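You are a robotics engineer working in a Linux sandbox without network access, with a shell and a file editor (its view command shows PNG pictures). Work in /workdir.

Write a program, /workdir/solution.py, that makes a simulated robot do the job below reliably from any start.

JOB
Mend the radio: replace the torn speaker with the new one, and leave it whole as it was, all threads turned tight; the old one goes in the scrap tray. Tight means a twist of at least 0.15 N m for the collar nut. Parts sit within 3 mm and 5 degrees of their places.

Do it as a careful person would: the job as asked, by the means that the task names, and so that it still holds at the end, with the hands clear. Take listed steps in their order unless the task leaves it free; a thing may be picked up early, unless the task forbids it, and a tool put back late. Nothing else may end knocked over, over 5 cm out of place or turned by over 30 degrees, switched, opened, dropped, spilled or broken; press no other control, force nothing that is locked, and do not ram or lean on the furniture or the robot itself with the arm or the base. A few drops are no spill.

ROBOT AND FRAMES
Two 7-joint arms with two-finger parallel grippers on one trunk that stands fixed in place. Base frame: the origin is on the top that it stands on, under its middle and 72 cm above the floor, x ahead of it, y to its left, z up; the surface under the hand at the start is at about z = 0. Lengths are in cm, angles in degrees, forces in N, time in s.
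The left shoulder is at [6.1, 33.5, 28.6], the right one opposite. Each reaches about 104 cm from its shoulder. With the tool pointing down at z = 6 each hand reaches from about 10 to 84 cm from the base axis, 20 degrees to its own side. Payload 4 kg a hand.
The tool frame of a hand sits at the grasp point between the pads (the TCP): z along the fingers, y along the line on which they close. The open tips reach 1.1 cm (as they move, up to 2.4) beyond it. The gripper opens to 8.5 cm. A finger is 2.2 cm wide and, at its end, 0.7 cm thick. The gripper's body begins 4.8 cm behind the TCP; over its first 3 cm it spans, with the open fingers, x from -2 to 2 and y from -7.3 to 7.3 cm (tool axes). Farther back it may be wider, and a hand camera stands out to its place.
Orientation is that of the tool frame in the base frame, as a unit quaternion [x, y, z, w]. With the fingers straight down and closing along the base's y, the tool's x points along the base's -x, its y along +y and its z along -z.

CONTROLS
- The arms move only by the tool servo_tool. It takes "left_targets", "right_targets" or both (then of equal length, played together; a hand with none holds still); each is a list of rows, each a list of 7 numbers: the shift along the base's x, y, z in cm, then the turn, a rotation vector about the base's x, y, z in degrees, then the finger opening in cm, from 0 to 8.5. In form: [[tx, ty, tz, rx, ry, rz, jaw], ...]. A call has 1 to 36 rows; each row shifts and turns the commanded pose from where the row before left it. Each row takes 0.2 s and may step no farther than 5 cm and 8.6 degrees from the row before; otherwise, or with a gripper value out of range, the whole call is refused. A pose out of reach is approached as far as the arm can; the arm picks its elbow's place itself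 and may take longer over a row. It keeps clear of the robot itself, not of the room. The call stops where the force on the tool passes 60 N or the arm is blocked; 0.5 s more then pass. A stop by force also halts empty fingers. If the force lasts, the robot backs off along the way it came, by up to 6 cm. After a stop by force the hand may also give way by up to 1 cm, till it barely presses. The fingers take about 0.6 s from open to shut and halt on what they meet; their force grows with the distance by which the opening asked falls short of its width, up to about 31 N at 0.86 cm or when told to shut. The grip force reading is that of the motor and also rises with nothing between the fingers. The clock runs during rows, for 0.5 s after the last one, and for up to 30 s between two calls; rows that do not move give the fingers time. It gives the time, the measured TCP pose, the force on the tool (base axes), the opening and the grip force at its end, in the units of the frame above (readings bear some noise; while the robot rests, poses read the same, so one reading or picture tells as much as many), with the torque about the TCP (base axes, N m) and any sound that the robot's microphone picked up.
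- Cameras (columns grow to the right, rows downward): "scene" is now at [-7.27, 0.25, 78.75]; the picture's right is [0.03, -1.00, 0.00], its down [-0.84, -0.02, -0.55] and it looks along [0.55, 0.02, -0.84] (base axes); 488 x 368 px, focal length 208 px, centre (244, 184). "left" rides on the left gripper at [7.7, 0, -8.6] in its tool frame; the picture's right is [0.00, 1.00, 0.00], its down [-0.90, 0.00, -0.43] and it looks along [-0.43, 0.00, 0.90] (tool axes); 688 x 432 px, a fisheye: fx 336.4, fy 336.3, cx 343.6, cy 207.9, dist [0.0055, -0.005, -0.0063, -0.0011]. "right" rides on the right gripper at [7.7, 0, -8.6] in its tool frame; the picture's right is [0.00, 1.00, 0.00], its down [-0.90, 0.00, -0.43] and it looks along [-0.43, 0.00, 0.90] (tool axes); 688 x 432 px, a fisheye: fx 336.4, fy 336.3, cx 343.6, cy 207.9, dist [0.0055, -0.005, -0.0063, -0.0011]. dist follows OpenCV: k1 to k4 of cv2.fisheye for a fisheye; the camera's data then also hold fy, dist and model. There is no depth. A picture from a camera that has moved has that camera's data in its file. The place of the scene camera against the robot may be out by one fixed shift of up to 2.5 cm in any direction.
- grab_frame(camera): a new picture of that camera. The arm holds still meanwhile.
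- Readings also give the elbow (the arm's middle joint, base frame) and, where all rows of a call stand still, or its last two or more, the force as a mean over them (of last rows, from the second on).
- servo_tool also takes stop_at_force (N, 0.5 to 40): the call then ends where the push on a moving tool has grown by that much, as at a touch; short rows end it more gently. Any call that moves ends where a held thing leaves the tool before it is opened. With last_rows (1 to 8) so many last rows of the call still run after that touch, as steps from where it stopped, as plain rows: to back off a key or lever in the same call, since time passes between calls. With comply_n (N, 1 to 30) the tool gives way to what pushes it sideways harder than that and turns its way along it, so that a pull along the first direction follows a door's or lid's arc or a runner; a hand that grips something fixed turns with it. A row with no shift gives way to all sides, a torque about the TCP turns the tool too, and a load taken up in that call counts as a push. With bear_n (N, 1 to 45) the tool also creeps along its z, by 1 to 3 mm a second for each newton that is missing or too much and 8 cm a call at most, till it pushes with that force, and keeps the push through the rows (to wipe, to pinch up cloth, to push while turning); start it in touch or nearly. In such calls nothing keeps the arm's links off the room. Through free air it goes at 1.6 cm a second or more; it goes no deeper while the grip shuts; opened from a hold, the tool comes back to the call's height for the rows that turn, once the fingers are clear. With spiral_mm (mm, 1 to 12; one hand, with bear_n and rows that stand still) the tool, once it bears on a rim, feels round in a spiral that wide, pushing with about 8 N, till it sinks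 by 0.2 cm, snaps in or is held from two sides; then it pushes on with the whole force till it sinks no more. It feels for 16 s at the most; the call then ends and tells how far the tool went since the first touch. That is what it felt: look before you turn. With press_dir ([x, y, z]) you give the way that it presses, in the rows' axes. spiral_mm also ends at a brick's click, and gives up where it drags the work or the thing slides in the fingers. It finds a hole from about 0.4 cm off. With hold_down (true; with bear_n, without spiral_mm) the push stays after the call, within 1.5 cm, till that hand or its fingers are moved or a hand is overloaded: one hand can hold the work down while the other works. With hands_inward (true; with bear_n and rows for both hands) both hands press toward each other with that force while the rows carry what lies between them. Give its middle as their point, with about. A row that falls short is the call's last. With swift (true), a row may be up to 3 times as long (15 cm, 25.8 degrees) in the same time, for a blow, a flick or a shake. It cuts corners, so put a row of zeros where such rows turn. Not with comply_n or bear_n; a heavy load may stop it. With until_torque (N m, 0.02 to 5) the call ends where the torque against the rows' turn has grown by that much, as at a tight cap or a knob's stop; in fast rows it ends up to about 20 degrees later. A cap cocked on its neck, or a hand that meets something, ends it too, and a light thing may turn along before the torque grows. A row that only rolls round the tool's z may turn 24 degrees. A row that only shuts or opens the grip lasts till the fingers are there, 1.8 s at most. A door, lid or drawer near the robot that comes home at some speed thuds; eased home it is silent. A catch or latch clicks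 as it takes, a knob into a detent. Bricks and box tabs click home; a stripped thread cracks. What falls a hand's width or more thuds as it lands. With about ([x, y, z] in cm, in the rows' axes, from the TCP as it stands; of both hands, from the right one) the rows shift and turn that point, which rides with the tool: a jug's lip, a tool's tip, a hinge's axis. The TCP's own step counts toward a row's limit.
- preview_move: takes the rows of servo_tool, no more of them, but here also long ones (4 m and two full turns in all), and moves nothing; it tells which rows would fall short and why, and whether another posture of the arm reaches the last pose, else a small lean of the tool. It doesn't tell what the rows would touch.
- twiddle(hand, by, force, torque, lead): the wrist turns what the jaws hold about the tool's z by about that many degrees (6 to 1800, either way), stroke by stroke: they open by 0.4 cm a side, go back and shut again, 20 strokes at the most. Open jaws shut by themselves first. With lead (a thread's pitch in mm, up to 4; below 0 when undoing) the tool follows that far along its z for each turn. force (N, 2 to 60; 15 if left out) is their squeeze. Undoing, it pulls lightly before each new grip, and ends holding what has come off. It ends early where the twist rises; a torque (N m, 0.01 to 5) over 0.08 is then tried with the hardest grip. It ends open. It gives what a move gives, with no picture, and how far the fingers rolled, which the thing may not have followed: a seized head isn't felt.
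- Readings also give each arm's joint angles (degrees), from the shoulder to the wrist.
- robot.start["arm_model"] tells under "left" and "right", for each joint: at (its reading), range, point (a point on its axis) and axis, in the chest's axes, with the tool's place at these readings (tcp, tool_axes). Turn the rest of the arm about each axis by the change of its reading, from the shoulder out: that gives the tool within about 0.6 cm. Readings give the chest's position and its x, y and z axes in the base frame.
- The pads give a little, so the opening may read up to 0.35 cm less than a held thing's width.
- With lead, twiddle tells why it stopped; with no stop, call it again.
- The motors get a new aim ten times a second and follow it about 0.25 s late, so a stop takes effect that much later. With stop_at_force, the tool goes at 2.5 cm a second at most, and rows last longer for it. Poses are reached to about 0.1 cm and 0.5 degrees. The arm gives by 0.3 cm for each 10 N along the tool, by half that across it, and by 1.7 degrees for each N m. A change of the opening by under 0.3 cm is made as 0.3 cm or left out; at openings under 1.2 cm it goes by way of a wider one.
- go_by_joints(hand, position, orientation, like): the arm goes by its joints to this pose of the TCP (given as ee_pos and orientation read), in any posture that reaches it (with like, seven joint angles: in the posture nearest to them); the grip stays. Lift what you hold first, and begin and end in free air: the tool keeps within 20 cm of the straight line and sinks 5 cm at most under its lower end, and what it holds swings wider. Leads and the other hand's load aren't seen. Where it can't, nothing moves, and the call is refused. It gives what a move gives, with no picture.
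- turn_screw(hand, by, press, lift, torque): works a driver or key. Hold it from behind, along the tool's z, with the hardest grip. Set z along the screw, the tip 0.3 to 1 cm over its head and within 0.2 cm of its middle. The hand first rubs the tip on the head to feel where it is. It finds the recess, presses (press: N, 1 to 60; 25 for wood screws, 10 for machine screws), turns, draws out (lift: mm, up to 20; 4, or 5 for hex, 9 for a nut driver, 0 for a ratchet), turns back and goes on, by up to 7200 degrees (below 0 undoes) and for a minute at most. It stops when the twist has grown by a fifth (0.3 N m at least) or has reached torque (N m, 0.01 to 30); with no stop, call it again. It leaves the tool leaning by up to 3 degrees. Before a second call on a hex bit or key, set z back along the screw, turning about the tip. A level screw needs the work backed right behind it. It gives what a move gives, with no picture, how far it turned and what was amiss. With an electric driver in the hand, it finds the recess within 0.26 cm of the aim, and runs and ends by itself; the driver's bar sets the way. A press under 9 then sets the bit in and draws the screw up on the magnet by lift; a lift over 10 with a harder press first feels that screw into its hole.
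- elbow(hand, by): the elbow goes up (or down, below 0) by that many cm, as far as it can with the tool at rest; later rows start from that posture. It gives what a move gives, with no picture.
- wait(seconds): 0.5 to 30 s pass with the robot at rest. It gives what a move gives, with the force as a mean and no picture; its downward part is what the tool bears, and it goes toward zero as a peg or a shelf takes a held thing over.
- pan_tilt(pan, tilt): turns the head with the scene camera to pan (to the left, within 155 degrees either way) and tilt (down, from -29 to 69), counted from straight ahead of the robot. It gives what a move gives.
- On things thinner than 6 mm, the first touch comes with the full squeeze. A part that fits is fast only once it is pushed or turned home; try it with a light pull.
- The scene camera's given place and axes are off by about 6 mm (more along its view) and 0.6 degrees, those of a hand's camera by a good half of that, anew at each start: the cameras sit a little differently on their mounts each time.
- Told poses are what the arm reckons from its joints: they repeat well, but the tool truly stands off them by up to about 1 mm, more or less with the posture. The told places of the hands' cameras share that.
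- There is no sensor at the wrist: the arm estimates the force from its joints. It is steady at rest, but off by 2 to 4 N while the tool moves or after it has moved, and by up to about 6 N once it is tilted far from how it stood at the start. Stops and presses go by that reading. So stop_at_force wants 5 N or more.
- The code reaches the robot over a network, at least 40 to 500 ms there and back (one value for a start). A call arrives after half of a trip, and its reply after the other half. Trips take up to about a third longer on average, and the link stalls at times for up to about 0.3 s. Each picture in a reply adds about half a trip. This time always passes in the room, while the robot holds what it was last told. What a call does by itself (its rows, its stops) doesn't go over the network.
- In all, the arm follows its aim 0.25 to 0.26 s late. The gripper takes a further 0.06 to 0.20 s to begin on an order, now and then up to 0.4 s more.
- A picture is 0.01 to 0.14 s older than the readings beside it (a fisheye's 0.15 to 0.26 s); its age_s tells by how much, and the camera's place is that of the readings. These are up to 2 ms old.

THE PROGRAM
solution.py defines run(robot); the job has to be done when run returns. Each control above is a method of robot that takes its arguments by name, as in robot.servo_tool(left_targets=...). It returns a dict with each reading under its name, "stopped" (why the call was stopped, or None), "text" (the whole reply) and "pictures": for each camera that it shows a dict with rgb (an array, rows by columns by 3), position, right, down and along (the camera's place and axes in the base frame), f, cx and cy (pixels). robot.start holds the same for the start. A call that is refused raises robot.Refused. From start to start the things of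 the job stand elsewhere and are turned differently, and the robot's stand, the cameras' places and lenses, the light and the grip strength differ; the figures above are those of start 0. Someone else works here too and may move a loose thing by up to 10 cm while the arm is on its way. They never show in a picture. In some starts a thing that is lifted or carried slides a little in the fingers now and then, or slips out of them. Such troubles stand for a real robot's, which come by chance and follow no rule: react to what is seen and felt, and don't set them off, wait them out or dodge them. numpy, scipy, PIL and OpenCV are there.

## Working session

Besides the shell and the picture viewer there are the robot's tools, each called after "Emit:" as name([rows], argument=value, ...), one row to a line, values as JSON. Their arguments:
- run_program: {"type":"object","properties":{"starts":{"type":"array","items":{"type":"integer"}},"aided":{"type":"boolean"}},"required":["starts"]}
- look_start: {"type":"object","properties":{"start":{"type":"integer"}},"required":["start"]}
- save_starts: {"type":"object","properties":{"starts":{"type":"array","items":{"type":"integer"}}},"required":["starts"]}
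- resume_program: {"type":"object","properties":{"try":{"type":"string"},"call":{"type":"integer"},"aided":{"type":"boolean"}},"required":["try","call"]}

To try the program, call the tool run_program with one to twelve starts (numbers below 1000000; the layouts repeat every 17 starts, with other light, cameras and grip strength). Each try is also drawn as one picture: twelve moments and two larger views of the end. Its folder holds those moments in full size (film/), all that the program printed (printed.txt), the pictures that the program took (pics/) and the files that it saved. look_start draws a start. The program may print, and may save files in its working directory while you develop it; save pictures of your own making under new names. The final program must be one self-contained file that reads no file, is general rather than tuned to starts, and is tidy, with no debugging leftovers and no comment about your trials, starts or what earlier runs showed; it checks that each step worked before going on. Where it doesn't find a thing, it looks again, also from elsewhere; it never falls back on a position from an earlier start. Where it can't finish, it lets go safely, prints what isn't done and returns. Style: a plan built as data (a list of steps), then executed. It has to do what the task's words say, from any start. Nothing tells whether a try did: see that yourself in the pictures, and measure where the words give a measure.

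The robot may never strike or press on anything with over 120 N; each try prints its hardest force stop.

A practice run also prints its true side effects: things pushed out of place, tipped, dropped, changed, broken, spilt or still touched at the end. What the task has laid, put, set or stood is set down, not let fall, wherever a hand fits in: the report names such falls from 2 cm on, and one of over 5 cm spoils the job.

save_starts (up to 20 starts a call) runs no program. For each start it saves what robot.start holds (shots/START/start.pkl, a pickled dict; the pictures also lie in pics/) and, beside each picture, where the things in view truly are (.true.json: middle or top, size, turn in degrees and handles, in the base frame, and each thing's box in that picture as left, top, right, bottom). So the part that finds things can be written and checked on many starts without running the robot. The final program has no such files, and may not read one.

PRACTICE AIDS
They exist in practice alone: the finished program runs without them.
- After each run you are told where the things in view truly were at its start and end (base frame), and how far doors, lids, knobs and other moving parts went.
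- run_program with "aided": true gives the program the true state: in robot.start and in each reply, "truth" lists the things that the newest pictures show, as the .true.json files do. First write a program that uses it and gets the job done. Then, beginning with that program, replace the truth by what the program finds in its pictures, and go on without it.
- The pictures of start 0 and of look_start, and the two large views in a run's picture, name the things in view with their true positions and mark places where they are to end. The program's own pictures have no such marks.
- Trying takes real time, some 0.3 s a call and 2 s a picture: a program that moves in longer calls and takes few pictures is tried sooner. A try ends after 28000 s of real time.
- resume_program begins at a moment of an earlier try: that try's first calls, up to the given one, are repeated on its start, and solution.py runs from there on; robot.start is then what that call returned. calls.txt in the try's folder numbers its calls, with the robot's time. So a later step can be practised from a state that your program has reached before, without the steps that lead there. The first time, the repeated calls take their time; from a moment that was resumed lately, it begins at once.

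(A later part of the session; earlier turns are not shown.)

```bash
cd /workdir && ls && cat build.sh && cat src/a_vision.py
```

```text
__pycache__
build.sh
dev
dump.py
e1.py
e10.py
e11.py
e12.py
e13.py
e2.py
e3.py
e4.py
e5.py
e6.py
e7.py
e8.py
e9.py
final.py
lib0.py
m1.png
m2.png
mont.py
pics
pre.py
runs
shots
solution.py
src
src_v1
start0
vis0.py
#!/bin/bash
cd /workdir
cat src/a_vision.py src/b_arm.py src/c_job.py > final.py
if [ "$1" = final ]; then cp final.py solution.py; else
(cat final.py; echo "_TRACE='measure_radio steady_radio take_off scrap put_on grasp set_down unscrew lower_in push_on screw_on tighten find find_radio find_tray search recover fetch tip locate fetch_front check_seated offset_in_hand park'.split()"; cat src/z_dev.py $2) > solution.py; fi
python3 -m py_compile solution.py && wc -l final.py
"""Mend the radio: take it apart, swap the torn speaker for the new one, and put it together again.

Lengths are in cm, angles in degrees. A pose is [x, y, z, yaw, pitch, roll] of the middle of a thing's top face.
"""
import cv2
import numpy as np
from scipy.optimize import least_squares
from scipy.spatial.transform import Rotation

X, Y, Z, YAW, PITCH, ROLL = range(6)
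UP = np.array([0.0, 0.0, 1.0])


def turn(yaw, pitch=0.0, roll=0.0):
    return Rotation.from_euler("ZYX", [yaw, pitch, roll], degrees=True)


def wrap(angle, period=360.0):
    return (angle + period / 2) % period - period / 2


def point_of(pose, local):
    return pose[:3] + turn(*pose[3:]).apply(local)


def apart(a, b):
    """The level distance between places."""
    return np.linalg.norm(np.asarray(a)[..., :2] - np.asarray(b)[..., :2], axis=-1)


def lean_of(pose):
    """By how much, and toward which yaw, a thing's axis leans from upright."""
    x, y, z = turn(*pose[3:]).apply(UP)
    return np.degrees(np.arctan2(np.hypot(x, y), z)), np.degrees(np.arctan2(y, x))


def grid(centre, radius, step):
    ticks = np.arange(-radius, radius + step / 2, step)
    return np.asarray(centre)[:3] + np.stack(np.meshgrid(ticks, ticks, [0.0]), -1).reshape(-1, 3)


# ---------------------------------------------------------------- what the things look like

def line(start, end, z=0.0, wall=0.0, count=8):
    """Edge points as rows [place, normal, height of the wall below]; the normal points to the right of the way."""
    start, end = np.array(start, float), np.array(end, float)
    places = start + np.outer((np.arange(count) + 0.5) / count, end - start)
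    dx, dy = (end - start) / np.linalg.norm(end - start)
    return np.c_[places, np.tile([z, dy, -dx, 0.0, wall], (count, 1))]


def box(x0, x1, y0, y1, z=0.0, wall=0.0, step=1.0, hollow=False):
    corners = [(x0, y0), (x1, y0), (x1, y1), (x0, y1)][::-1 if hollow else 1]
    sides = zip(corners, corners[1:] + corners[:1])
    return np.vstack([line(a, b, z, wall, max(1, int(apart(a, b) / step))) for a, b in sides])


def circle(radius, z=0.0, wall=0.0, count=32, hollow=False):
    angles = np.arange(count) * 2 * np.pi / count
    outward = np.c_[np.cos(angles), np.sin(angles), np.zeros(count)]
    return np.c_[radius * outward + z * UP, -outward if hollow else outward, np.full(count, wall)]


class Look:
    """Edges across which a mix of the log colours falls by at least `contrast`, sought on a grid that wide."""

    def __init__(self, mix, contrast, step, outline, detail=(), angular=False):
        self.mix, self.contrast, self.step, self.angular = mix, contrast, step, angular
        self.outline = np.vstack(outline)
        self.detail = np.vstack([np.empty((0, 7)), *detail])
        self.edges = np.vstack([self.outline, self.detail])


GRILLE = [box(0.82 * i - 0.13, 0.82 * i + 0.27, 0.63, 7.98, step=1.2, hollow=True) for i in range(-5, 6)]
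DIAL = box(-3.7, 3.7, -1.88, -0.52, z=1.4, step=0.7, hollow=True)
FRONT = Look((1, 0, 0), 0.15, 0.9, [box(-5.3, 5.3, -9, 9, step=0.8)], [DIAL, *GRILLE], angular=True)
CASE = Look((1, -1, 0), 0.3, 0.9, [box(-5.3, 5.3, -9, 9, wall=4.6, step=0.6)], angular=True)
TRAY = Look((1, -1, 0), 0.08, 0.9, [box(-5.45, 5.45, -5.95, 5.95)], angular=True)
KNOB = Look((0, -1, 0), 0.2, 0.2, [circle(1.09, wall=1.9), circle(0.83, hollow=True)])
NUT_TOP = Look((1, -0.7, 0), 0.1, 0.2, [circle(1.29, count=40)])
NUT_SIDE = Look((1, 0, -1), 0.2, 0.25, [circle(1.29, wall=1.2, count=40)])
RING = Look((-0.3, -0.7, 1), 0.1, 0.3, [circle(2.9, wall=1.0), circle(2.1, wall=0.5, hollow=True)])
NEW_SPEAKER = Look((-0.5, -0.5, 0), 0.15, 0.25, [circle(2.27, count=48)])
TORN_SPEAKER = Look((1, -1, 0), 0.12, 0.3, [circle(2.5, count=48)])


class Body:
    """A round part however it lies: its profile as (radius, z), the leans at which it rests, the bounds of its tints.

    Tints are the logs of red over green, of green over blue, and of green over the mat's green.
    Within `cap` of the axis, the top face has another tint.
    """

    def __init__(self, profile, leans, least, most, cap=0.0):
        self.leans, self.least, self.most = leans, least, most
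        rows, profile = [], np.array(profile, float)
        for start, end in zip(profile, profile[1:]):
            outward, upward = (end - start)[::-1] * [-1, 1] / apart(start, end)
            for radius, z in np.linspace(start, end, 2 + int(apart(start, end) / 0.7)):
                ring = circle(radius, z, count=24)
                rows.append(np.c_[ring[:, :3], outward * ring[:, 3:6] + upward * UP])
        self.points, self.normals = np.hsplit(np.vstack(rows), 2)
        self.tinted = np.linalg.norm(self.points, axis=1) > cap
        self.radius, self.height = profile[:, 0].max(), -profile[:, 1].min()
        self.waist = UP * profile[profile[:, 0] == self.radius, 1].mean()


MAT_TINTS = (-0.28, 0.02, 0.0)
KNOB_BODY = Body([(0.2, 0), (0.65, 0), (0.95, -0.01), (1.14, -0.2), (1.14, -1.9), (0.4, -1.9)],
                 (0, 90, 180), (-0.15, -0.2, -9), (0.2, 0.25, -0.25), cap=0.8)
NUT_BODY = Body([(0.75, 0), (1.28, 0), (1.28, -0.8), (0.95, -0.8), (0.95, -1.2), (0.75, -1.2)],
                (0, 90, 180), (-0.5, 0.4, -9), (0.45, 9, 9))
RING_BODY = Body([(2.15, 0), (2.9, 0), (2.9, -1), (2.55, -1), (2.55, -0.5), (2.15, -0.5)],
                 (0, 40, 90), (-9, -9, -9), (0, -0.2, 9))
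SPEAKER_BODY = Body([(0.5, 0), (2.5, 0), (2.5, -1), (1.3, -1.5), (1.3, -2.9), (0.5, -2.9)],
                    (0, 58, 90, 180), (-0.16, -0.2, -9), (0.22, 0.45, 9))


# ---------------------------------------------------------------- finding things in pictures

def sample(layer, pixels):
    layer, pixels = np.asarray(layer, np.float32), pixels.astype(np.float32)
    return np.vstack([cv2.remap(layer, pixels[i:i + 30000], None, cv2.INTER_LINEAR, borderMode=cv2.BORDER_REPLICATE)
                      for i in range(0, len(pixels), 30000)])


class View:
    """A hand camera's picture; `mount` is the shift and turn by which that camera sits off its told place."""

    FINGER_ROW = 258

    def __init__(self, picture, mount):
        self.picture = picture
        self.colours = cv2.GaussianBlur(np.log(np.asarray(picture["rgb"], np.float32) + 30), (0, 0), 0.7)
        self.remount(mount)

    def remount(self, mount):
        told = np.array([self.picture[axis] for axis in ("right", "down", "along")], float)
        self.eye = np.array(self.picture["position"], float) + mount[:3] @ told
        self.axes = Rotation.from_rotvec(mount[3:], degrees=True).as_matrix() @ told

    def project(self, points):
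        lens = self.picture
        x, y, z = np.moveaxis((points - self.eye) @ self.axes.T, -1, 0)
        radius = np.hypot(x, y) + 1e-9
        angle = np.arctan2(radius, z)
        scale = angle * np.polyval([*lens["dist"][::-1], 1], angle ** 2) / radius
        return np.stack([lens["cx"] + lens["f"] * x * scale, lens["cy"] + lens["fy"] * y * scale], -1)

    def pixels_per_cm(self, point):
        return self.picture["f"] / np.linalg.norm(point[:3] - self.eye)

    def shows(self, points):
        """Whether the points lie in the part of the picture that the fingers leave free."""
        u, v = np.moveaxis(self.project(points), -1, 0)
        return (abs(u - self.picture["cx"]) < 290) & (v > 8) & (v < self.FINGER_ROW)

    def mixed(self, mix):
        return self.colours @ np.array(mix, np.float32)

    def mask(self, body):
        """Where the picture has the body's tints; the teal mat tells the colour of the light."""
        tints = self.mixed([[1, 0, 0], [-1, 1, 1], [0, -1, 0]])
        teal = (tints[..., 0] < -0.15) & (abs(tints[..., 1]) < 0.15)
        if teal.any():
            tints += MAT_TINTS - np.median(tints[teal], axis=0)
        return np.all((tints > body.least) & (tints < body.most), axis=-1).astype(np.uint8)

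    def edges(self, edges, places, rotation):
        """Edge points and normals in the base frame; a wall that faces the camera shows its foot as the outline."""
        points = places + rotation.apply(edges[:, :3])
        normals = rotation.apply(edges[:, 3:6])
        facing = ((self.eye - points) * normals).sum(-1) > 0
        return points - (facing * edges[:, 6])[..., None] * rotation.apply(UP), normals

    def match(self, look, edges, pose, reach):
        """For each edge point: the nearest pixel on a fitting edge, the edge's normal there, and whether there is one."""
        rotation = turn(*pose[3:])
        points, normals = self.edges(edges, pose[:3], rotation)
        pixels = self.project(points)
        along = self.project(points + 0.01 * np.cross(rotation.apply(UP), normals)) - pixels
        across = along[:, ::-1] * [-1, 1] / np.linalg.norm(along, axis=1)[:, None]
        steps = np.arange(-reach - 2, reach + 2.01, 0.5)
        profile = sample(self.mixed(look.mix), pixels[:, None] + steps[:, None] * across[:, None])
        fall, steps = profile[:, :-6] - profile[:, 6:], steps[3:-3]
        nearest = 1 + np.argmax(fall[:, 1:-1] * (1 - 0.4 * (steps[1:-1] / reach) ** 2), axis=1)
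        before, peak, after = (fall[np.arange(len(nearest)), nearest + k] for k in (-1, 0, 1))
        shift = steps[nearest] + 0.25 * np.clip((after - before) / (2 * peak - before - after + 1e-6), -1, 1)
        return pixels + shift[:, None] * across, across, (peak > look.contrast) & (peak >= np.maximum(before, after))

    def misfit(self, edges, pose, matches):
        pixels, across, found = matches
        points, _ = self.edges(edges, pose[:3], turn(*pose[3:]))
        return ((self.project(points) - pixels) * across).sum(1)[found]


def fit(view, look, pose, free, rough=False):
    """Refine the `free` entries of a pose; also gives the share of the edges that are seen where they should be."""
    pose, free, blur = np.array(pose, float), list(free), 0.0
    reach = int(np.clip((1.3 if rough else 0.5) * look.step * view.pixels_per_cm(pose), 4, 60))
    for edges, reach in [(look.outline, reach), (look.outline, reach // 2 + 1), (look.edges, 3), (look.edges, 3)]:
        matches = view.match(look, edges, pose, reach)
        if matches[2].sum() < 8:
            return pose, 0.0

        def misfit(values):
            pose[free] = values[1:]
            return np.r_[view.misfit(edges, pose, matches) - values[0], values[0]]

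        result = least_squares(misfit, [blur, *pose[free]], loss="cauchy", f_scale=reach / 4, max_nfev=12)
        blur, pose[free] = np.clip(result.x[0], -2, 2), result.x[1:]
    groups = [group for group in (look.outline, look.detail) if len(group)]
    errors = [view.misfit(group, pose, view.match(look, group, pose, 4)) - blur for group in groups]
    return pose, min((abs(error) < 1.3).sum() / len(group) for error, group in zip(errors, groups))


def detect(view, look, guess, radius, yaws=(0,), free=None, keep=4):
    """Fit the look at its likeliest places within `radius` of the guess; gives each pose with the share seen."""
    places = grid(guess, radius, look.step)
    places = places[view.shows(places)]
    if not len(places):
        return []
    layer, scores = view.mixed(look.mix), []
    for yaw in yaws:
        points, normals = view.edges(look.outline[::2], places[:, None], turn(guess[YAW] + yaw, *guess[PITCH:]))
        inside, outside = (sample(layer, view.project(points + side * 0.8 * look.step * normals)) for side in (-1, 1))
        scores.append(np.tanh((inside - outside) / (2 * look.contrast)).mean(1))
    scores, fits = np.array(scores), []
    for _ in range(keep):
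        yaw, place = np.unravel_index(scores.argmax(), scores.shape)
        if scores[yaw, place] < 0.2:
            break
        start = [*places[place], guess[YAW] + yaws[yaw], *guess[PITCH:]]
        fits.append(fit(view, look, start, free or ([X, Y, YAW] if look.angular else [X, Y]), rough=True))
        alike = abs(wrap(np.array(yaws) - yaws[yaw])) < 45
        scores[np.ix_(alike, apart(places, places[place]) < 5 * look.step)] = 0
    return fits


def best(fits, least):
    """The pose of the best of the fits, if enough of its edges are seen."""
    pose, share = max(fits, key=lambda found: found[1], default=(None, 0))
    return pose if share >= least else None


def calibrate(views, pose):
    """The camera's mount and the front's pose from pictures of the front, whose height is known."""
    own_poses = [fit(view, FRONT, pose, [X, Y, Z, YAW], rough=True) for view in views]
    if min(share for _, share in own_poses) < 0.45:
        return None
    matches = [view.match(FRONT, FRONT.edges, own, 3) for view, (own, _) in zip(views, own_poses)]
    pose = np.array(pose, float)

    def misfit(values):
        pose[[X, Y, YAW]] = values[6:9]
        for view in views:
            view.remount(values[:6])
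        pixels = [view.misfit(FRONT.edges, pose, found) - values[9] for view, found in zip(views, matches)]
        return np.concatenate([*pixels, np.tile(0.5 * values[3:6], 8)])

    start = least_squares(misfit, np.r_[np.zeros(6), pose[[X, Y, YAW]], 0.0], loss="soft_l1").x
    result = least_squares(misfit, start, loss="cauchy", f_scale=0.5)
    return (result.x[:6], pose) if np.median(abs(misfit(result.x))) < 0.6 else None


def patches(view, body, places, keep=3):
    """Those of the places at which the picture shows a lone patch of the body's tints, the clearest first."""
    places, found = places[view.shows(places)], []
    if not len(places):
        return found
    on, around = (np.vstack([circle(body.radius * scale, count=12)[:, :3] for scale in scales])
                  for scales in ((0.3, 0.6, 0.9), (1.6, 2.1)))
    mask = view.mask(body)
    scores = np.subtract(*(sample(mask, view.project(places[:, None] + rings)).mean(1) for rings in (on, around)))
    while len(found) < keep and scores.max() > 0.15:
        found.append(places[scores.argmax()])
        scores[apart(places, found[-1]) < 1.5 * body.radius] = 0
    return found


def fit_body(views, body, middle, floor=None):
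    """The pose in which the body has the outline of its tints, or None; with a floor, it rests on that."""
    layers = []
    for view in views:
        mask = view.mask(body)
        pixels = cv2.distanceTransform(1 - mask, cv2.DIST_L2, 5) - cv2.distanceTransform(mask, cv2.DIST_L2, 5)
        layers.append(cv2.GaussianBlur(np.clip(pixels, -99, 99), (0, 0), 0.8) / view.pixels_per_cm(middle))
    directions = circle(1, count=24)[:, :2]
    free = [X, Y, Z, PITCH, ROLL] if floor is None else [X, Y, YAW]
    scales = np.where(np.array([*free, X]) < YAW, 1.0, 30.0)

    def errors(pose, slack, blur):
        rotation = turn(*pose[3:])
        points, normals = pose[:3] + rotation.apply(body.points), rotation.apply(body.normals)
        for view, layer in zip(views, layers):
            pixels, rays = view.project(points), view.eye - points
            beyond = np.tanh((sample(layer, pixels[None])[0] + blur) / slack)
            seen = np.clip(4 * (rays * normals).sum(1) / np.linalg.norm(rays, axis=1), 1e-6, 1)
            outline = beyond[np.argmax(pixels @ directions.T, axis=0)]
            surface = np.maximum(0, np.where(body.tinted, beyond, -beyond))
            yield np.r_[outline / np.sqrt(len(outline)), surface * np.sqrt(seen / seen.sum())]

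    def refine(start, slack, steps):
        pose = start.copy()

        def misfit(values):
            pose[free] = values[:-1]
            return np.concatenate([*errors(pose, slack, values[-1]), 4 * values[-1:]])

        def slopes(values):
            here = misfit(values)
            return np.transpose([(misfit(values + step) - here) / step.sum() for step in np.diag(0.02 * scales)])

        result = least_squares(misfit, [*pose[free], 0], slopes, x_scale=scales, max_nfev=steps)
        pose[free] = result.x[:-1]
        return result.cost, pose, sorted(error @ error for error in errors(pose, slack, result.x[-1]))

    starts = [np.r_[middle + turn(yaw, lean).apply(UP) * body.height / 2, yaw, lean, 0]
              for lean in body.leans for yaw in range(0, 360, 45 if lean % 180 else 360)]
    if floor is not None:
        for start in starts:
            start[Z] += floor - point_of(start, body.points)[:, Z].min()
    rough = sorted((refine(start, 0.6, 8) for start in starts), key=lambda found: found[0])
    _, pose, misfits = min((refine(found[1], 0.2, 25) for found in rough[:8]), key=lambda found: found[0])
    return pose if np.mean(misfits[:2]) < 0.5 else None
```

```bash
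cd /workdir && cat src/b_arm.py && cat src/z_dev.py && cat dev/x5.py && cat dev/lg.py
```

```text
# ---------------------------------------------------------------- the arms

DOWN = Rotation.from_quat([0, 1, 0, 0])
OPEN, SHUT = 8.5, 0.0
HALF_FINGER = 1.1
SPAN = 66


def fingertip(gap):
    """How far the fingertips reach beyond the TCP at that opening."""
    return np.interp(gap, [2.5, 3.5, 5.0, 6.5, 8.5], [2.42, 2.32, 2.08, 1.76, 1.07])


class Mishap(Exception):
    """An attempt went wrong; another may do."""


class GiveUp(Exception):
    """The job can't be finished."""


class Arm:
    """One arm with its gripper and camera; `readings` is the newest reply, shared by both arms.

    `bench` is the place and yaw at which the arm can tilt its hand far both ways close over the mat.
    """

    def __init__(self, robot, readings, side, shoulder, yaw_range, rest, bench, lookouts):
        self.robot, self.readings, self.side = robot, readings, side
        self.shoulder, self.yaw_range, self.rest, self.bench, self.lookouts = shoulder, yaw_range, rest, bench, lookouts
        self.mount = np.zeros(6)
        self.jaw = self.ajar = OPEN
        self.load, self.load_gap, self.hang = None, 0.0, 0.0

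    def read(self, name):
        return np.array(self.readings[f"{self.side}_{name}"], float)

    @property
    def position(self):
        return self.read("ee_pos")

    @property
    def gap(self):
        return float(self.read("finger_gap"))

    @property
    def angles(self):
        """Yaw, pitch and roll of the tool from pointing straight down, the yaw within the wrist's range."""
        yaw, pitch, roll = (Rotation.from_quat(self.read("orientation")) * DOWN.inv()).as_euler("ZYX", degrees=True)
        middle = np.mean(self.yaw_range)
        return np.array([middle + wrap(yaw - middle), pitch, roll])

    def hold(self, part, hang):
        """Note that the fingers hold a part whose lowest point is that far below the TCP."""
        self.load, self.load_gap, self.hang = part, self.gap, hang
        part.seated = False

    def call(self, control, **arguments):
        """Run a control and tell why it stopped, if it did; a load that is gone is marked as fallen here."""
        try:
            reply = getattr(self.robot, control)(**arguments)
        except self.robot.Refused as refusal:
            raise Mishap(f"{control} was refused: {refusal}") from None
        self.readings.update(reply)
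        if self.load and (self.gap < min(self.load_gap - 0.6, 1.3) or "left the tool" in str(reply["stopped"])):
            part, self.load = self.load, None
            part.fallen, part.pose = True, np.r_[self.position, self.angles]
            raise Mishap(f"the {part.name} slipped out")
        return reply["stopped"]

    def play(self, steps, **options):
        """Play steps of [shift, turn] with the jaws as last set; tells why they were stopped, if they were."""
        rows = [[*map(float, step), float(self.jaw)] for step in steps]
        for first in range(0, len(rows), 36):
            stopped = self.call("servo_tool", **{f"{self.side}_targets": rows[first:first + 36]}, **options)
            if stopped:
                return stopped
        return None

    def path(self, points, angles, step):
        """Steps through the points, turning evenly to the angles on the way."""
        points = np.vstack([self.position, *points])
        start = self.angles
        change = np.zeros(3) if angles is None else np.r_[angles, 0, 0][:3] - start
        lengths = np.linalg.norm(np.diff(points, axis=0), axis=1) + 1e-6
        counts = np.ceil(lengths * max(1 / step, abs(change).sum() / 8 / lengths.sum())).astype(int)
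        shifts = np.repeat(np.diff(points, axis=0) / counts[:, None], counts, axis=0)
        turns = Rotation.from_euler("ZYX", np.linspace(start, start + change, len(shifts) + 1), degrees=True)
        return np.c_[shifts, (turns[1:] * turns[:-1].inv()).as_rotvec(degrees=True)]

    def go(self, *points, angles=None, jaw=None, step=4.0, still=0):
        """Move through free air."""
        if jaw is not None:
            self.set_jaw(jaw)
        for way in (points, points[-1:]):
            stopped = self.play([*self.path(way, angles, step), *np.zeros((still, 6))])
            turned = angles is None or abs(wrap(np.r_[angles, 0, 0][:3] - self.angles)).max() < 5
            if turned and np.linalg.norm(self.position - points[-1]) < 0.6:
                return
            if stopped:
                break
        raise Mishap(f"the {self.side} arm didn't get there ({stopped or 'out of reach'})")

    def align(self, point, angles):
        """Move to a pose and take out what error remains."""
        for _ in range(3):
            self.go(point, angles=angles, step=2.0, still=1)
            if apart(self.position, point) < 0.05:
                break

    def feel(self, point, force=7, step=0.3):
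        """Move slowly toward a point; tells whether something was met on the way."""
        return bool(self.play(self.path([point], None, step), stop_at_force=force))

    def rise(self, height, step=2.0):
        if self.position[Z] < height - 0.3:
            self.go([*self.position[:2], height], step=step)

    def set_jaw(self, jaw):
        self.jaw = min(jaw, OPEN)
        if jaw != SHUT:
            self.load, self.ajar = None, self.jaw

    def grip(self, jaw):
        self.set_jaw(jaw)
        self.play(np.zeros((1, 6)))

    def roll(self, by, rise=0.0, **options):
        """Turn the tool about its own axis."""
        count = int(np.ceil(abs(by) / 24)) or 1
        return self.play([[0, 0, rise / count, 0, 0, by / count]] * count, **options)

    def within_reach(self, place):
        return self.shoulder + (place[:2] - self.shoulder) * min(1, SPAN / apart(place, self.shoulder))

    def look(self):
        return View(self.robot.grab_frame(camera=self.side)["pictures"][self.side], self.mount)


# ==== DEV LOGGING ====
import traceback as _tb
_LOG=open('log.txt','w'); _S={'n':0,'t':0,'truth':{}}
np.set_printoptions(precision=2,suppress=True,linewidth=250)
def _log(*a): _LOG.write(' '.join(str(x) for x in a)+'\n'); _LOG.flush()
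_print=print
def print(*a): _log('PRINT',*a); _print(f"[{_S['n']}@{_S['t']:.0f}]",*a)
_WATCH=('knob','nut','front','case','speaker','ring','tray')
class _Proxy:
    def __init__(s,r): s._r=r; s.start=r.start; s.Refused=r.Refused
    def __getattr__(s,name):
        f=getattr(s._r,name)
        def g(**k):
            _S['n']+=1
            try: r=f(**k)
            except Exception as e: _log('  #',_S['n'],name,'REFUSED',e); raise
            if 't' in r: _S['t']=r['t']
            if name=='grab_frame':
                _log('  #',_S['n'],'PIC',k['camera'])
                for t in r.get('truth',[]):
                    if 'centre' in t and any(w in t['name'] for w in _WATCH):
                        key=(t['name'],tuple(t['centre']),t.get('yaw'),t.get('tilt'))
                        if key not in _S['truth']: _S['truth'][key]=1; _log('        TRUE',*key)
                return r
            h='left' if 'left_targets' in k or k.get('hand')=='left' else 'right'
            rows=k.get(h+'_targets',[]); e=(Rotation.from_quat(r[h+'_orientation'])*DOWN.inv()).as_euler('ZYX',degrees=True)
            _log('  #',_S['n'],f"{r['t']:.0f}",h[0],name[:5],len(rows),np.round(np.sum(rows,0)[[0,1,2,5]],2) if rows else '',{a:b for a,b in k.items() if 'targets' not in a and a not in('orientation','like')} or '','->',r[h+'_ee_pos'],np.round(e,1),'F',r[h+'_ft_force'],'Tz',r[h+'_ft_torque'][2],'gap',r[h+'_finger_gap'],r[h+'_gripper_force'],'J7',r[h+'_joint angles'][6],('HEARD '+str(r['heard'])) if r.get('heard') else '',('STOP '+r['stopped'][:110]) if r['stopped'] else '')
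            return r
        return g
def _wrap(owner,name,show=False):
    f=owner[name] if isinstance(owner,dict) else getattr(owner,name)
    def g(*a,**k):
        tag=[getattr(x,'name',x if isinstance(x,str) else '') for x in a]+[n for x in a for n,v in globals().items() if isinstance(x,Look) and v is x]
        if not show: _log('>',name,*[t for t in tag if t])
        _S['d']=_S.get('d',0)+show
        try: r=f(*a,**k)
        finally: _S['d']-=show
        if show and _S['d']==0: _log('      =',name,*[t for t in tag if t],(sorted(r,key=lambda x:-x[1])[:2] if name=='detect' else r))
        return r
    if isinstance(owner,dict): owner[name]=g
    else: setattr(owner,name,g)
for _n in ('fit','detect','calibrate','fit_body','patches'): _wrap(globals(),_n,True)
for _n,_f in list(vars(Job).items()):
    if callable(_f) and not _n.startswith('_') and _n in _TRACE: _wrap(Job,_n)
import json as _json
def _dump(job):
    L=lambda v: None if v is None else np.round(v,3).tolist()
    return _json.dumps(dict(radio=L(job.radio),tray=L(job.tray),holding=job.holding,mounts=[L(job.left.mount),L(job.right.mount)],jaws=[job.left.jaw,job.right.jaw],ajar=[job.left.ajar,job.right.ajar],parts={n:(L(p.pose),p.seated,p.fallen) for n,p in job.parts.items()}))
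def _restore(job,d):
    A=lambda v: None if v is None else np.array(v,float)
    job.radio,job.tray,job.holding=A(d['radio']),A(d['tray']),d['holding']
    job.left.mount,job.right.mount=map(A,d['mounts']); job.left.jaw,job.right.jaw=d['jaws']; job.left.ajar,job.right.ajar=d['ajar']
    for n,(v,s,f) in d['parts'].items(): p=job.parts[n]; p.pose,p.seated,p.fallen=A(v),s,f
_ST=open('states.txt','w')
def _step(name):
    f=getattr(Job,name)
    def g(job,*a):
        _ST.write(f"{_S['n']}|{name}|{'|'.join(x.name for x in a if isinstance(x,Part))}|{_dump(job)}\n"); _ST.flush()
        return f(job,*a)
    setattr(Job,name,g)
for _n in {p[0] for p in PLAN}|{'recover','locate','fetch','tip'}: _step(_n)
_run=run
def run(robot):
    try: _run(_Proxy(robot))
    except Exception: _log(_tb.format_exc()); _print(_tb.format_exc()[-600:])

# ---- practice: let parts go at random during carries
_P=float(__import__('os').environ.get('X',0)) or 0.75
_rng=None; _done=set()
_carry=Job.carry
def _drop(self,arm,spot,yaw):
    part=arm.load; key=(part.name,_S['step'])
    if key in _done or part.fallen or _rng.random()>_P or not _WANT(part): _done.add(key); return _carry(self,arm,spot,yaw)
    _done.add(key)
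    f=_rng.random(); mid=arm.position+(np.r_[spot[:2],0]-arm.position)*[f,f,0]
    _carry(self,arm,mid,arm.angles[0])
    tilt=_rng.choice([0,1,1])*(part.body is not None)
    if tilt:
        try: arm.go(arm.position+1.2*UP,angles=[arm.angles[0],_rng.uniform(-30,35),_rng.uniform(-30,30)])
        except Mishap: pass
    a=arm.ajar; arm.grip(part.width+2.0); arm.ajar=a
    _log('DROP',part.name,_S['step'],round(f,2),tilt,arm.position)
    arm.rise(arm.position[Z]+1.5)
    part.fallen,part.pose=True,np.r_[arm.position,arm.angles]
    raise Mishap('dropped')
Job.carry=_drop
_WANT=lambda part: True
_perform=Job.perform
def _perf(self,*a):
    _S['step']=a[0]; return _perform(self,*a)
Job.perform=_perf
_print0=_print
def _print(*a):
    if 'dropped' not in str(a): _print0(*a)
_run2=run
def run(robot):
    global _rng
    _rng=np.random.default_rng(int(robot.start['pictures']['scene']['rgb'].sum()))
    _run2(robot)
#!/usr/bin/env python3
"""lg.py run start from to : compact view of log between call numbers"""
import sys,re,glob
run,start,a,b=sys.argv[1],sys.argv[2],int(sys.argv[3]),int(sys.argv[4])
f=glob.glob(f'/workdir/runs/{int(run):03d}_start{start}*/log.txt')[0]
n=0
for l in open(f):
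    m=re.match(r'\s+# (\d+)',l)
    if m: n=int(m.group(1))
    if a<=n<=b:
        l=l.rstrip()
        l=re.sub(r'np\.float64\(([-\d.]{1,4})\d*\)',r'\1',l); l=l.replace('array','').replace('servo ','').replace('stop_at_force','sf').replace("'","")
        l=re.sub(r' J7 [-\d.]+','',l) if len(sys.argv)<6 else l
        l=re.sub(r'\s+',' ',l).replace('[ ','[').replace(' ]',']').replace(', ',' ').replace(' ,','').replace('. ',' ').replace('.]',']').replace('stopped in row','row')
        print(l[:210])
```

```bash
cd /workdir && sed -n 1,330p src/c_job.py
```

```text
# ---------------------------------------------------------------- the things and the room they take

RADIO_HEIGHT, RIM, SHAFT_TOP = 5.0, -0.4, 2.8
TRAY_HEIGHT, TRAY_FLOOR = 2.8, 0.4
THREAD_PITCH, THREAD_TURN, STROKE = 0.1, 2160, 240


def walls(x, y, top):
    """Blocks round a rectangle; a block is [x, y, half length, half width, radius, top] in a thing's frame."""
    return [(x, 0, 0, y, 0.15, top), (-x, 0, 0, y, 0.15, top), (0, y, x, 0, 0.15, top), (0, -y, x, 0, 0.15, top)]


FRONT_BLOCKS = np.array([(0, 0, 5.3, 9, 0, 0), (0, -1.2, 4, 0.9, 0, 1.4)])
TRAY_BLOCKS = np.array([*walls(5.4, 5.7, 0), (0, 0, 5.4, 5.7, 0, TRAY_FLOOR - TRAY_HEIGHT)])
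CASE_BLOCKS = np.array([*walls(5.15, 8.85, RIM), (0, 0, 5, 9, 0, -4.6), (0, 4, 0, 0, 1.7, -3.3),
                        (0, -4.5, 5, 4.3, 0, -2.9), *[(x, -5.6, 0, 0, 0.45, SHAFT_TOP) for x in (-2.6, 2.6)],
                        *[(x, -5.6, 0, 0, 0.9, -0.8) for x in (-2.6, 2.6)]])


def relief(places, things, floor, margin=0.0):
    """The greatest height within `margin` of each place, of a floor with things, each a pose and its blocks."""
    heights = np.full(places.shape[:-1], float(floor))
    for pose, blocks in things:
        local = ((places - pose[:3]) @ turn(pose[YAW]).as_matrix())[..., None, :2]
        distance = np.linalg.norm(np.maximum(0, abs(local - blocks[:, :2]) - blocks[:, 2:4]), axis=-1)
        heights = np.maximum(heights, np.where(distance <= blocks[:, 4] + margin, pose[Z] + blocks[:, 5], floor).max(-1))
    return heights


class Part:
    """A part of the radio. `grip` is the TCP's place in its frame, `width` the opening there; `seat` and `parking`
    are in the frame of the radio's front. `fixing` is "push" or "thread" for what sits on a shaft."""

    def __init__(self, name, looks, body, width, grip, seat, parking, fixing=None, side="right", seated=True):
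        self.name, self.looks, self.body, self.width, self.fixing, self.side = name, looks, body, width, fixing, side
        self.grip, self.seat, self.parking = np.array(grip, float), np.array(seat, float), np.array([*parking, 0.0])
        self.height = body.height if body else 0.8
        self.blocks = np.array([(0, 0, 0, 0, body.radius, 0)]) if body else FRONT_BLOCKS
        self.seated, self.fallen, self.pose = seated, False, None

    def ground(self, places, yaw, things, floor, margin):
        """The greatest height under the part and within `margin` of it, at each of the places."""
        _, _, length, width, radius, _ = self.blocks[0]
        footprint = turn(yaw).apply(grid(np.zeros(3), 1, 0.25) * [length, width, 0])
        return relief(places[:, None] + np.unique(footprint, axis=0), things, floor, radius + margin).max(1)


def radio_parts():
    parts = [Part("front", [FRONT], None, 1.8, (0, -1.2, 2.6), (0, 0, 0), (-13.5, 6)),
             Part("ring", [RING], RING_BODY, 5.8, (0, 0, 1.1), (0, 4, -0.6), (7.5, -16.5)),
             Part("torn speaker", [TORN_SPEAKER], SPEAKER_BODY, 5.0, (0, 0, 1.0), (0, 4, -1.1), (-11, -26)),
             Part("new speaker", [NEW_SPEAKER], SPEAKER_BODY, 5.0, (0, 0, 1.0), (0, 4, -1.1), (0, 17),
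                  side="left", seated=False)]
    for which, x, knob, nut in (("near", -2.6, (-11.5, -7), (-11.5, -14)), ("far", 2.6, (0, -15.5), (-6, -18))):
        parts += [Part(f"{which} knob", [KNOB], KNOB_BODY, 2.25, (0, 0, 0.85), (x, -5.6, 3.3), knob, "push"),
                  Part(f"{which} nut", [NUT_TOP, NUT_SIDE], NUT_BODY, 2.55, (0, 0, 1.45), (x, -5.6, 1.2), nut, "thread")]
    return {part.name: part for part in parts}


def grips_from_above(points, yaws, things, floor):
    """Ways to pinch a cloud of points with the fingers down, as (merit, TCP, yaw, width, opening)."""
    middle, bottom, top = points.mean(0), points[:, Z].min(), points[:, Z].max()
    finger = [(0.0, 0.35, 0.5, (-0.75, 0, 0.75)), (3.7, 1.2, 1.3, (-0.3, 0.3)), (6.0, 2.0, 2.0, (0,))]
    for yaw in yaws:
        rotation = turn(yaw)
        local = rotation.inv().apply(points - middle * [1, 1, 0])
        for along in np.arange(-1.6, 1.7, 0.4):
            for tip in np.arange(max(bottom + 0.2, top - 4.5), top - 0.3, 0.25):
                held = local[(abs(local[:, X] - along) < HALF_FINGER) & (local[:, Z] > tip)]
                if len(held) < 6 or np.ptp(held[:, Y]) < 0.8:
                    continue
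                one, other = (held[side * held[:, Y] > (side * held[:, Y]).max() - 0.1].mean(0) for side in (-1, 1))
                width, contact = np.ptp(held[:, Y]), (one + other) / 2
                merit = (min(one[Z] - tip, other[Z] - tip, 0.8) - 2.5 * np.linalg.norm((one - other)[[X, Z]]) / width
                         - 0.4 * abs(contact[X] - along) - 0.2 * apart(contact, (0, 0)) - 0.05 * (top - tip))
                centre = middle * [1, 1, 0] + rotation.apply([along, contact[Y], tip])
                for room, cost in ((1.4, 0.0), (0.7, 0.2)):
                    clear = all(relief(centre + rotation.apply([(x, side * ((width + room) / 2 + out), 0)
                                                                for x in xs for side in (-1, 1)]),
                                       things, floor, margin).max() < tip + height - 0.15
                                for height, out, margin, xs in finger)
                    if clear:
                        yield merit - cost, centre + fingertip(width) * UP, yaw, width, width + room
                        break


# ---------------------------------------------------------------- the job

STANDPOINTS = [(6, -16), (-2, 0), (6, 2), (6, 16)]


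class Job:
    def __init__(self, robot):
        readings = dict(robot.start)
        self.left = Arm(robot, readings, "left", np.array([6.1, 33.5]), (-190, -10), (38, 50, 26), (42, 44, -100),
                        [(43, 32), (48, 18), (33, 36), (33, 18), (43, 48)])
        self.right = Arm(robot, readings, "right", np.array([6.1, -33.5]), (-165, 75), (38, -14, 25), (31, -9, -70),
                         [(43, 14), (43, -6), (33, 14), (33, -6), (40, 24)])
        self.parts = radio_parts()
        self.front = self.parts["front"]
        self.radio = self.tray = self.empty_tray = None
        self.holding, self.bumps, self.tried_yaws = False, [], []

    @property
    def mat(self):
        return self.radio[Z] - RADIO_HEIGHT

    @property
    def travel(self):
        """A height of the TCP at which empty fingers pass over everything."""
        return 20.0 if self.radio is None else self.radio[Z] + 7.5

    def seat_of(self, part):
        return np.r_[point_of(self.radio, part.seat), self.radio[3:]]

    def pose_of(self, part):
        return self.seat_of(part) if part.seated else part.pose

    def hand_yaw(self, part, pose):
        """The yaw for the hand at a part; at round parts it is one that suits the flats of knobs and nuts."""
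        return self.radio[YAW] - 15 if part.body else pose[YAW]

    def things(self, without=None):
        """The pose and the blocks of everything whose place is known."""
        things = [(self.radio, CASE_BLOCKS), (self.tray, TRAY_BLOCKS), *self.bumps]
        things += [(self.pose_of(part), part.blocks) for part in self.parts.values() if part is not without]
        return [thing for thing in things if thing[0] is not None]

    def use(self, side):
        """The arm of that side, with the other one out of its way unless it steadies the radio."""
        arm, other = (self.left, self.right) if side == "left" else (self.right, self.left)
        if not self.holding and np.linalg.norm(other.position - other.rest) > 3:
            self.retire(other)
        return arm

    def retire(self, arm):
        arm.rise(self.travel + 2)
        arm.go(arm.rest, angles=[min(0, arm.yaw_range[1] - 20)], jaw=OPEN)

    # ------------------------------------------------------------ looking

    def look_at(self, arm, point, height, yaw=0.0, ahead=3.5):
        yaw = np.clip(yaw, *arm.yaw_range)
        place = arm.within_reach(np.asarray(point)[:2] + turn(yaw).apply([ahead, 0, 0])[:2])
        arm.rise(self.travel)
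        arm.go([*place, height], angles=[yaw], jaw=OPEN, still=1)
        return arm.look()

    def search(self, arm, what, sighting, first=()):
        """Look from one lookout after another until `sighting` gives a pose."""
        for spot in [*first, *arm.lookouts]:
            pose = sighting(self.look_at(arm, spot, 26, ahead=0), np.array(spot[:2], float))
            if pose is not None:
                return pose
        raise Mishap(f"the {what} is nowhere to be seen")

    def find_radio(self, arm):
        """Measure the radio's pose from close by, following it if it has been moved; gives the last view."""
        look, drop = (FRONT, np.zeros(6)) if self.front.seated else (CASE, np.r_[RIM * UP, 0, 0, 0])

        def sighting(view, centre, radius=20):
            return best(detect(view, look, np.r_[centre[:2], (self.radio + drop)[2:]], radius, range(-40, 41, 10)), 0.45)

        for _ in range(4):
            view = self.look_at(arm, point_of(self.radio, [0, -3 if self.holding else 0, 0]), self.radio[Z] + 10,
                                self.radio[YAW])
            pose = best([fit(view, look, self.radio + drop, [X, Y, YAW])], 0.55)
            if pose is None:
                pose = sighting(view, self.radio, 12)
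            if pose is None:
                pose = self.search(arm, "radio", sighting)
            moved, self.radio = apart(pose, self.radio), pose - drop
            if moved < 1.5:
                return view
        raise Mishap("the radio doesn't stay put")

    def find_tray(self, arm):
        """Measure the tray's pose; gives the colours of its floor from a standpoint that goes with it."""
        def sighting(view, spot):
            fits = detect(view, TRAY, np.r_[spot, self.mat + TRAY_HEIGHT, 0, 0, 0], 22, range(0, 180, 10), keep=6)
            return best([found for found in fits if apart(found[0], self.radio) > 11], 0.4)

        self.tray = self.search(arm, "scrap tray", sighting, [] if self.tray is None else [self.tray])
        view = self.look_at(arm, self.tray, 20)
        floor = grid(self.tray[:3] + (TRAY_FLOOR - TRAY_HEIGHT) * UP, 4.4, 0.2)
        return sample(view.colours, view.project(floor[apart(floor, self.tray) < 4.35])[None])[0]

    def tray_is_filled(self, arm):
        change = self.find_tray(arm) - self.empty_tray
        return np.mean(abs(change - np.median(change, axis=0)).max(1) > 0.15) > 0.1

    def is_other_part(self, part, pose):
        others = [self.pose_of(other) for other in self.parts.values() if other is not part and other.body is part.body]
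        return any(other is not None and np.linalg.norm(pose[:3] - other[:3]) < 1.2 for other in others)

    def sight(self, view, part, centre, radius):
        """The part's pose in a picture, if it stands upright on the mat there."""
        guess = np.r_[centre[:2], self.mat + part.height, (self.radio if part.body else part.pose)[YAW], 0, 0]
        fits = [found for look in part.looks
                for found in detect(view, look, guess, radius, range(-40, 41, 10) if look.angular else (0,))]
        things = self.things(without=part)
        return best([(pose, share) for pose, share in fits if relief(pose[:3], things, self.mat, 0.5) == self.mat], 0.6)

    def find(self, arm, part):
        """Measure from close by where a part stands on the mat, following it if it has been moved."""
        for _ in range(4):
            pose = self.sight(self.look_at(arm, part.pose, self.travel), part, part.pose, 12)
            if pose is None:
                pose = self.sight(self.look_at(arm, part.pose, 26, ahead=0), part, part.pose, 14)
            if pose is None:
                break
            moved, part.pose = apart(pose, part.pose), pose
            if moved < 2.5:
                return
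        part.fallen = True
        raise Mishap(f"the {part.name} doesn't stand where it was")

    # ------------------------------------------------------------ getting ready

    def get_ready(self):
        """Bring the left wrist into the middle of its range."""
        self.left.go([42, 42, 33])
        self.left.call("go_by_joints", hand="left", position=[42, 42, 31], like=[0, 15, 15, 90, -5, 75, -115],
                       orientation=[float(q) for q in (turn(-45) * DOWN).as_quat()])

    def measure_radio(self):
        """Find the radio, feel its height, and calibrate both hand cameras on its grille."""
        arm = self.use("right")
        self.radio = self.search(arm, "radio", lambda view, spot: best(
            detect(view, FRONT, np.r_[spot, RADIO_HEIGHT, 0, 0, 0], 22, range(0, 360, 10), [X, Y, Z, YAW]), 0.5))
        self.radio[YAW] = wrap(self.radio[YAW])
        spot = point_of(self.radio, [0, 4.5, fingertip(SHUT)])
        arm.go([*spot[:2], self.travel], spot + 1.6 * UP, jaw=SHUT)
        felt = arm.feel(spot - 1.6 * UP, step=0.2)
        self.radio[Z] = arm.position[Z] - fingertip(SHUT)
        arm.rise(self.travel)
        if not felt:
            raise Mishap("the radio's front wasn't felt")
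        self.calibrate(arm, [((3, -7), 11, 25), ((0, 5), 11, -60), ((-3, -3), 9.5, -150)])
        self.calibrate(self.use("left"), [((3, 7), 11, -15), ((0, -3), 11, -95), ((-3, 3), 9.5, -180)])

    def calibrate(self, arm, stations):
        views = [self.look_at(arm, point_of(self.radio, [*spot, 0]), self.radio[Z] + height, self.radio[YAW] + yaw, 0)
                 for spot, height, yaw in stations]
        result = calibrate(views, self.radio)
        if result is None:
            raise Mishap("the pictures of the radio disagree")
        arm.mount, self.radio = result

    def look_for(self, part):
        part.pose = self.search(self.use(part.side), part.name, lambda view, spot: self.sight(view, part, spot, 22))

    def look_for_tray(self):
        self.empty_tray = self.find_tray(self.use("right"))

    # ------------------------------------------------------------ steadying the radio

    def steady_radio(self, wanted):
        """Press on the grille with the left fingertips, leaning away from the right hand, or stop doing so."""
        if self.holding and not wanted:
            self.holding = False
            self.retire(self.left)
        if wanted and not self.holding:
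            arm = self.use("left")
            self.find_radio(arm)
            angles = [self.radio[YAW] - 90, -40]
            tip = point_of(self.radio, [0, 4, 0]) + fingertip(SHUT) * turn(*angles).apply(UP)
            arm.go([*tip[:2], self.travel], tip + 1.4 * UP, angles=angles, jaw=SHUT)
            arm.play(np.zeros((3, 6)), bear_n=28, press_dir=[0, 0, -1], hold_down=True)
            if arm.read("ft_force")[Z] < 15 or abs(arm.position[Z] - tip[Z] - 0.7) > 0.5:
                self.retire(arm)
                raise Mishap("the left hand doesn't bear on the radio")
            self.holding = True

    # ------------------------------------------------------------ grasping, carrying, setting down

    def grasp(self, arm, part, point, angles, width, opening=None, tolerance=0.3):
        """Bring the open fingers down round a part, with care, and shut them on it."""
        hover = point + 2.4 * turn(*angles).apply(UP)
        arm.rise(self.travel)
        arm.go([*hover[:2], max(self.travel, hover[Z] + 1)], angles=angles, jaw=opening or width + 1.2)
        blocked = arm.feel(hover + 0.5 * UP, force=12, step=0.5)
        if not blocked:
            arm.align(hover, angles)
            blocked = arm.feel(point, force=9, step=0.5) and np.linalg.norm(arm.position - point) > 0.35
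        if blocked:
            part.fallen = not part.seated
            raise Mishap(f"the fingers ran into something at the {part.name}")
        arm.go(point, angles=angles)
        arm.grip(SHUT)
        if abs(arm.gap - width) > tolerance or arm.gap < 0.5:
            raise Mishap(f"the fingers missed the {part.name}")

    def carry(self, arm, spot, yaw):
        """Carry the load to above a spot, just high enough to clear what is in its way."""
        part = arm.load
        way = np.linspace(arm.position, [*spot[:2], arm.position[Z]], 2 + int(apart(arm.position, spot) / 1.5))
        ground = part.ground(way - turn(yaw).apply(part.grip), yaw, self.things(without=part), self.mat + 1.5, 2.5)
        way[:, Z] = ground + 0.9 + arm.hang
        arm.rise(way[0, Z], step=1.0)
        arm.go(*way[1:], angles=[yaw], step=3.0, still=1)

    def set_down(self, arm, spot, floor, yaw):
        """Carry the load to a spot, lower it until it stands, and let go."""
        part = arm.load
        point = np.r_[spot[:2] + turn(yaw).apply(part.grip)[:2], floor + arm.hang]
        self.carry(arm, point, yaw)
        arm.feel(point - 1.6 * UP)
        if arm.position[Z] > point[Z] + 1.0 and not part.fallen:
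            self.bumps.append((np.r_[spot[:2], arm.position[Z] - arm.hang, 0], np.array([(0, 0, 0, 0, 1.5, 0)])))
            raise Mishap(f"the spot for the {part.name} is taken")
        part.pose = np.r_[spot[:2], floor + part.height, yaw, 0, 0]
        arm.grip(max(arm.gap + 1.0, arm.ajar))
        arm.rise(self.travel)

    def free_spot(self, part, wish):
        """The spot on the mat nearest to the wish that has room for the part and the fingers."""
        spots = grid([*wish[:2], self.mat], 9, 1.0)
        taken = part.ground(spots, self.radio[YAW], self.things(without=part), self.mat, 1.8) > self.mat
        return spots[np.argmin(apart(spots, wish) + 100 * taken)]

    def park(self, arm):
        part = arm.load
        spot = self.free_spot(part, point_of(self.radio, part.parking))
        self.set_down(arm, spot, self.mat, self.hand_yaw(part, self.radio))

    def take(self, arm, part):
        """Get a part into the fingers, from its seat or from the mat."""
```

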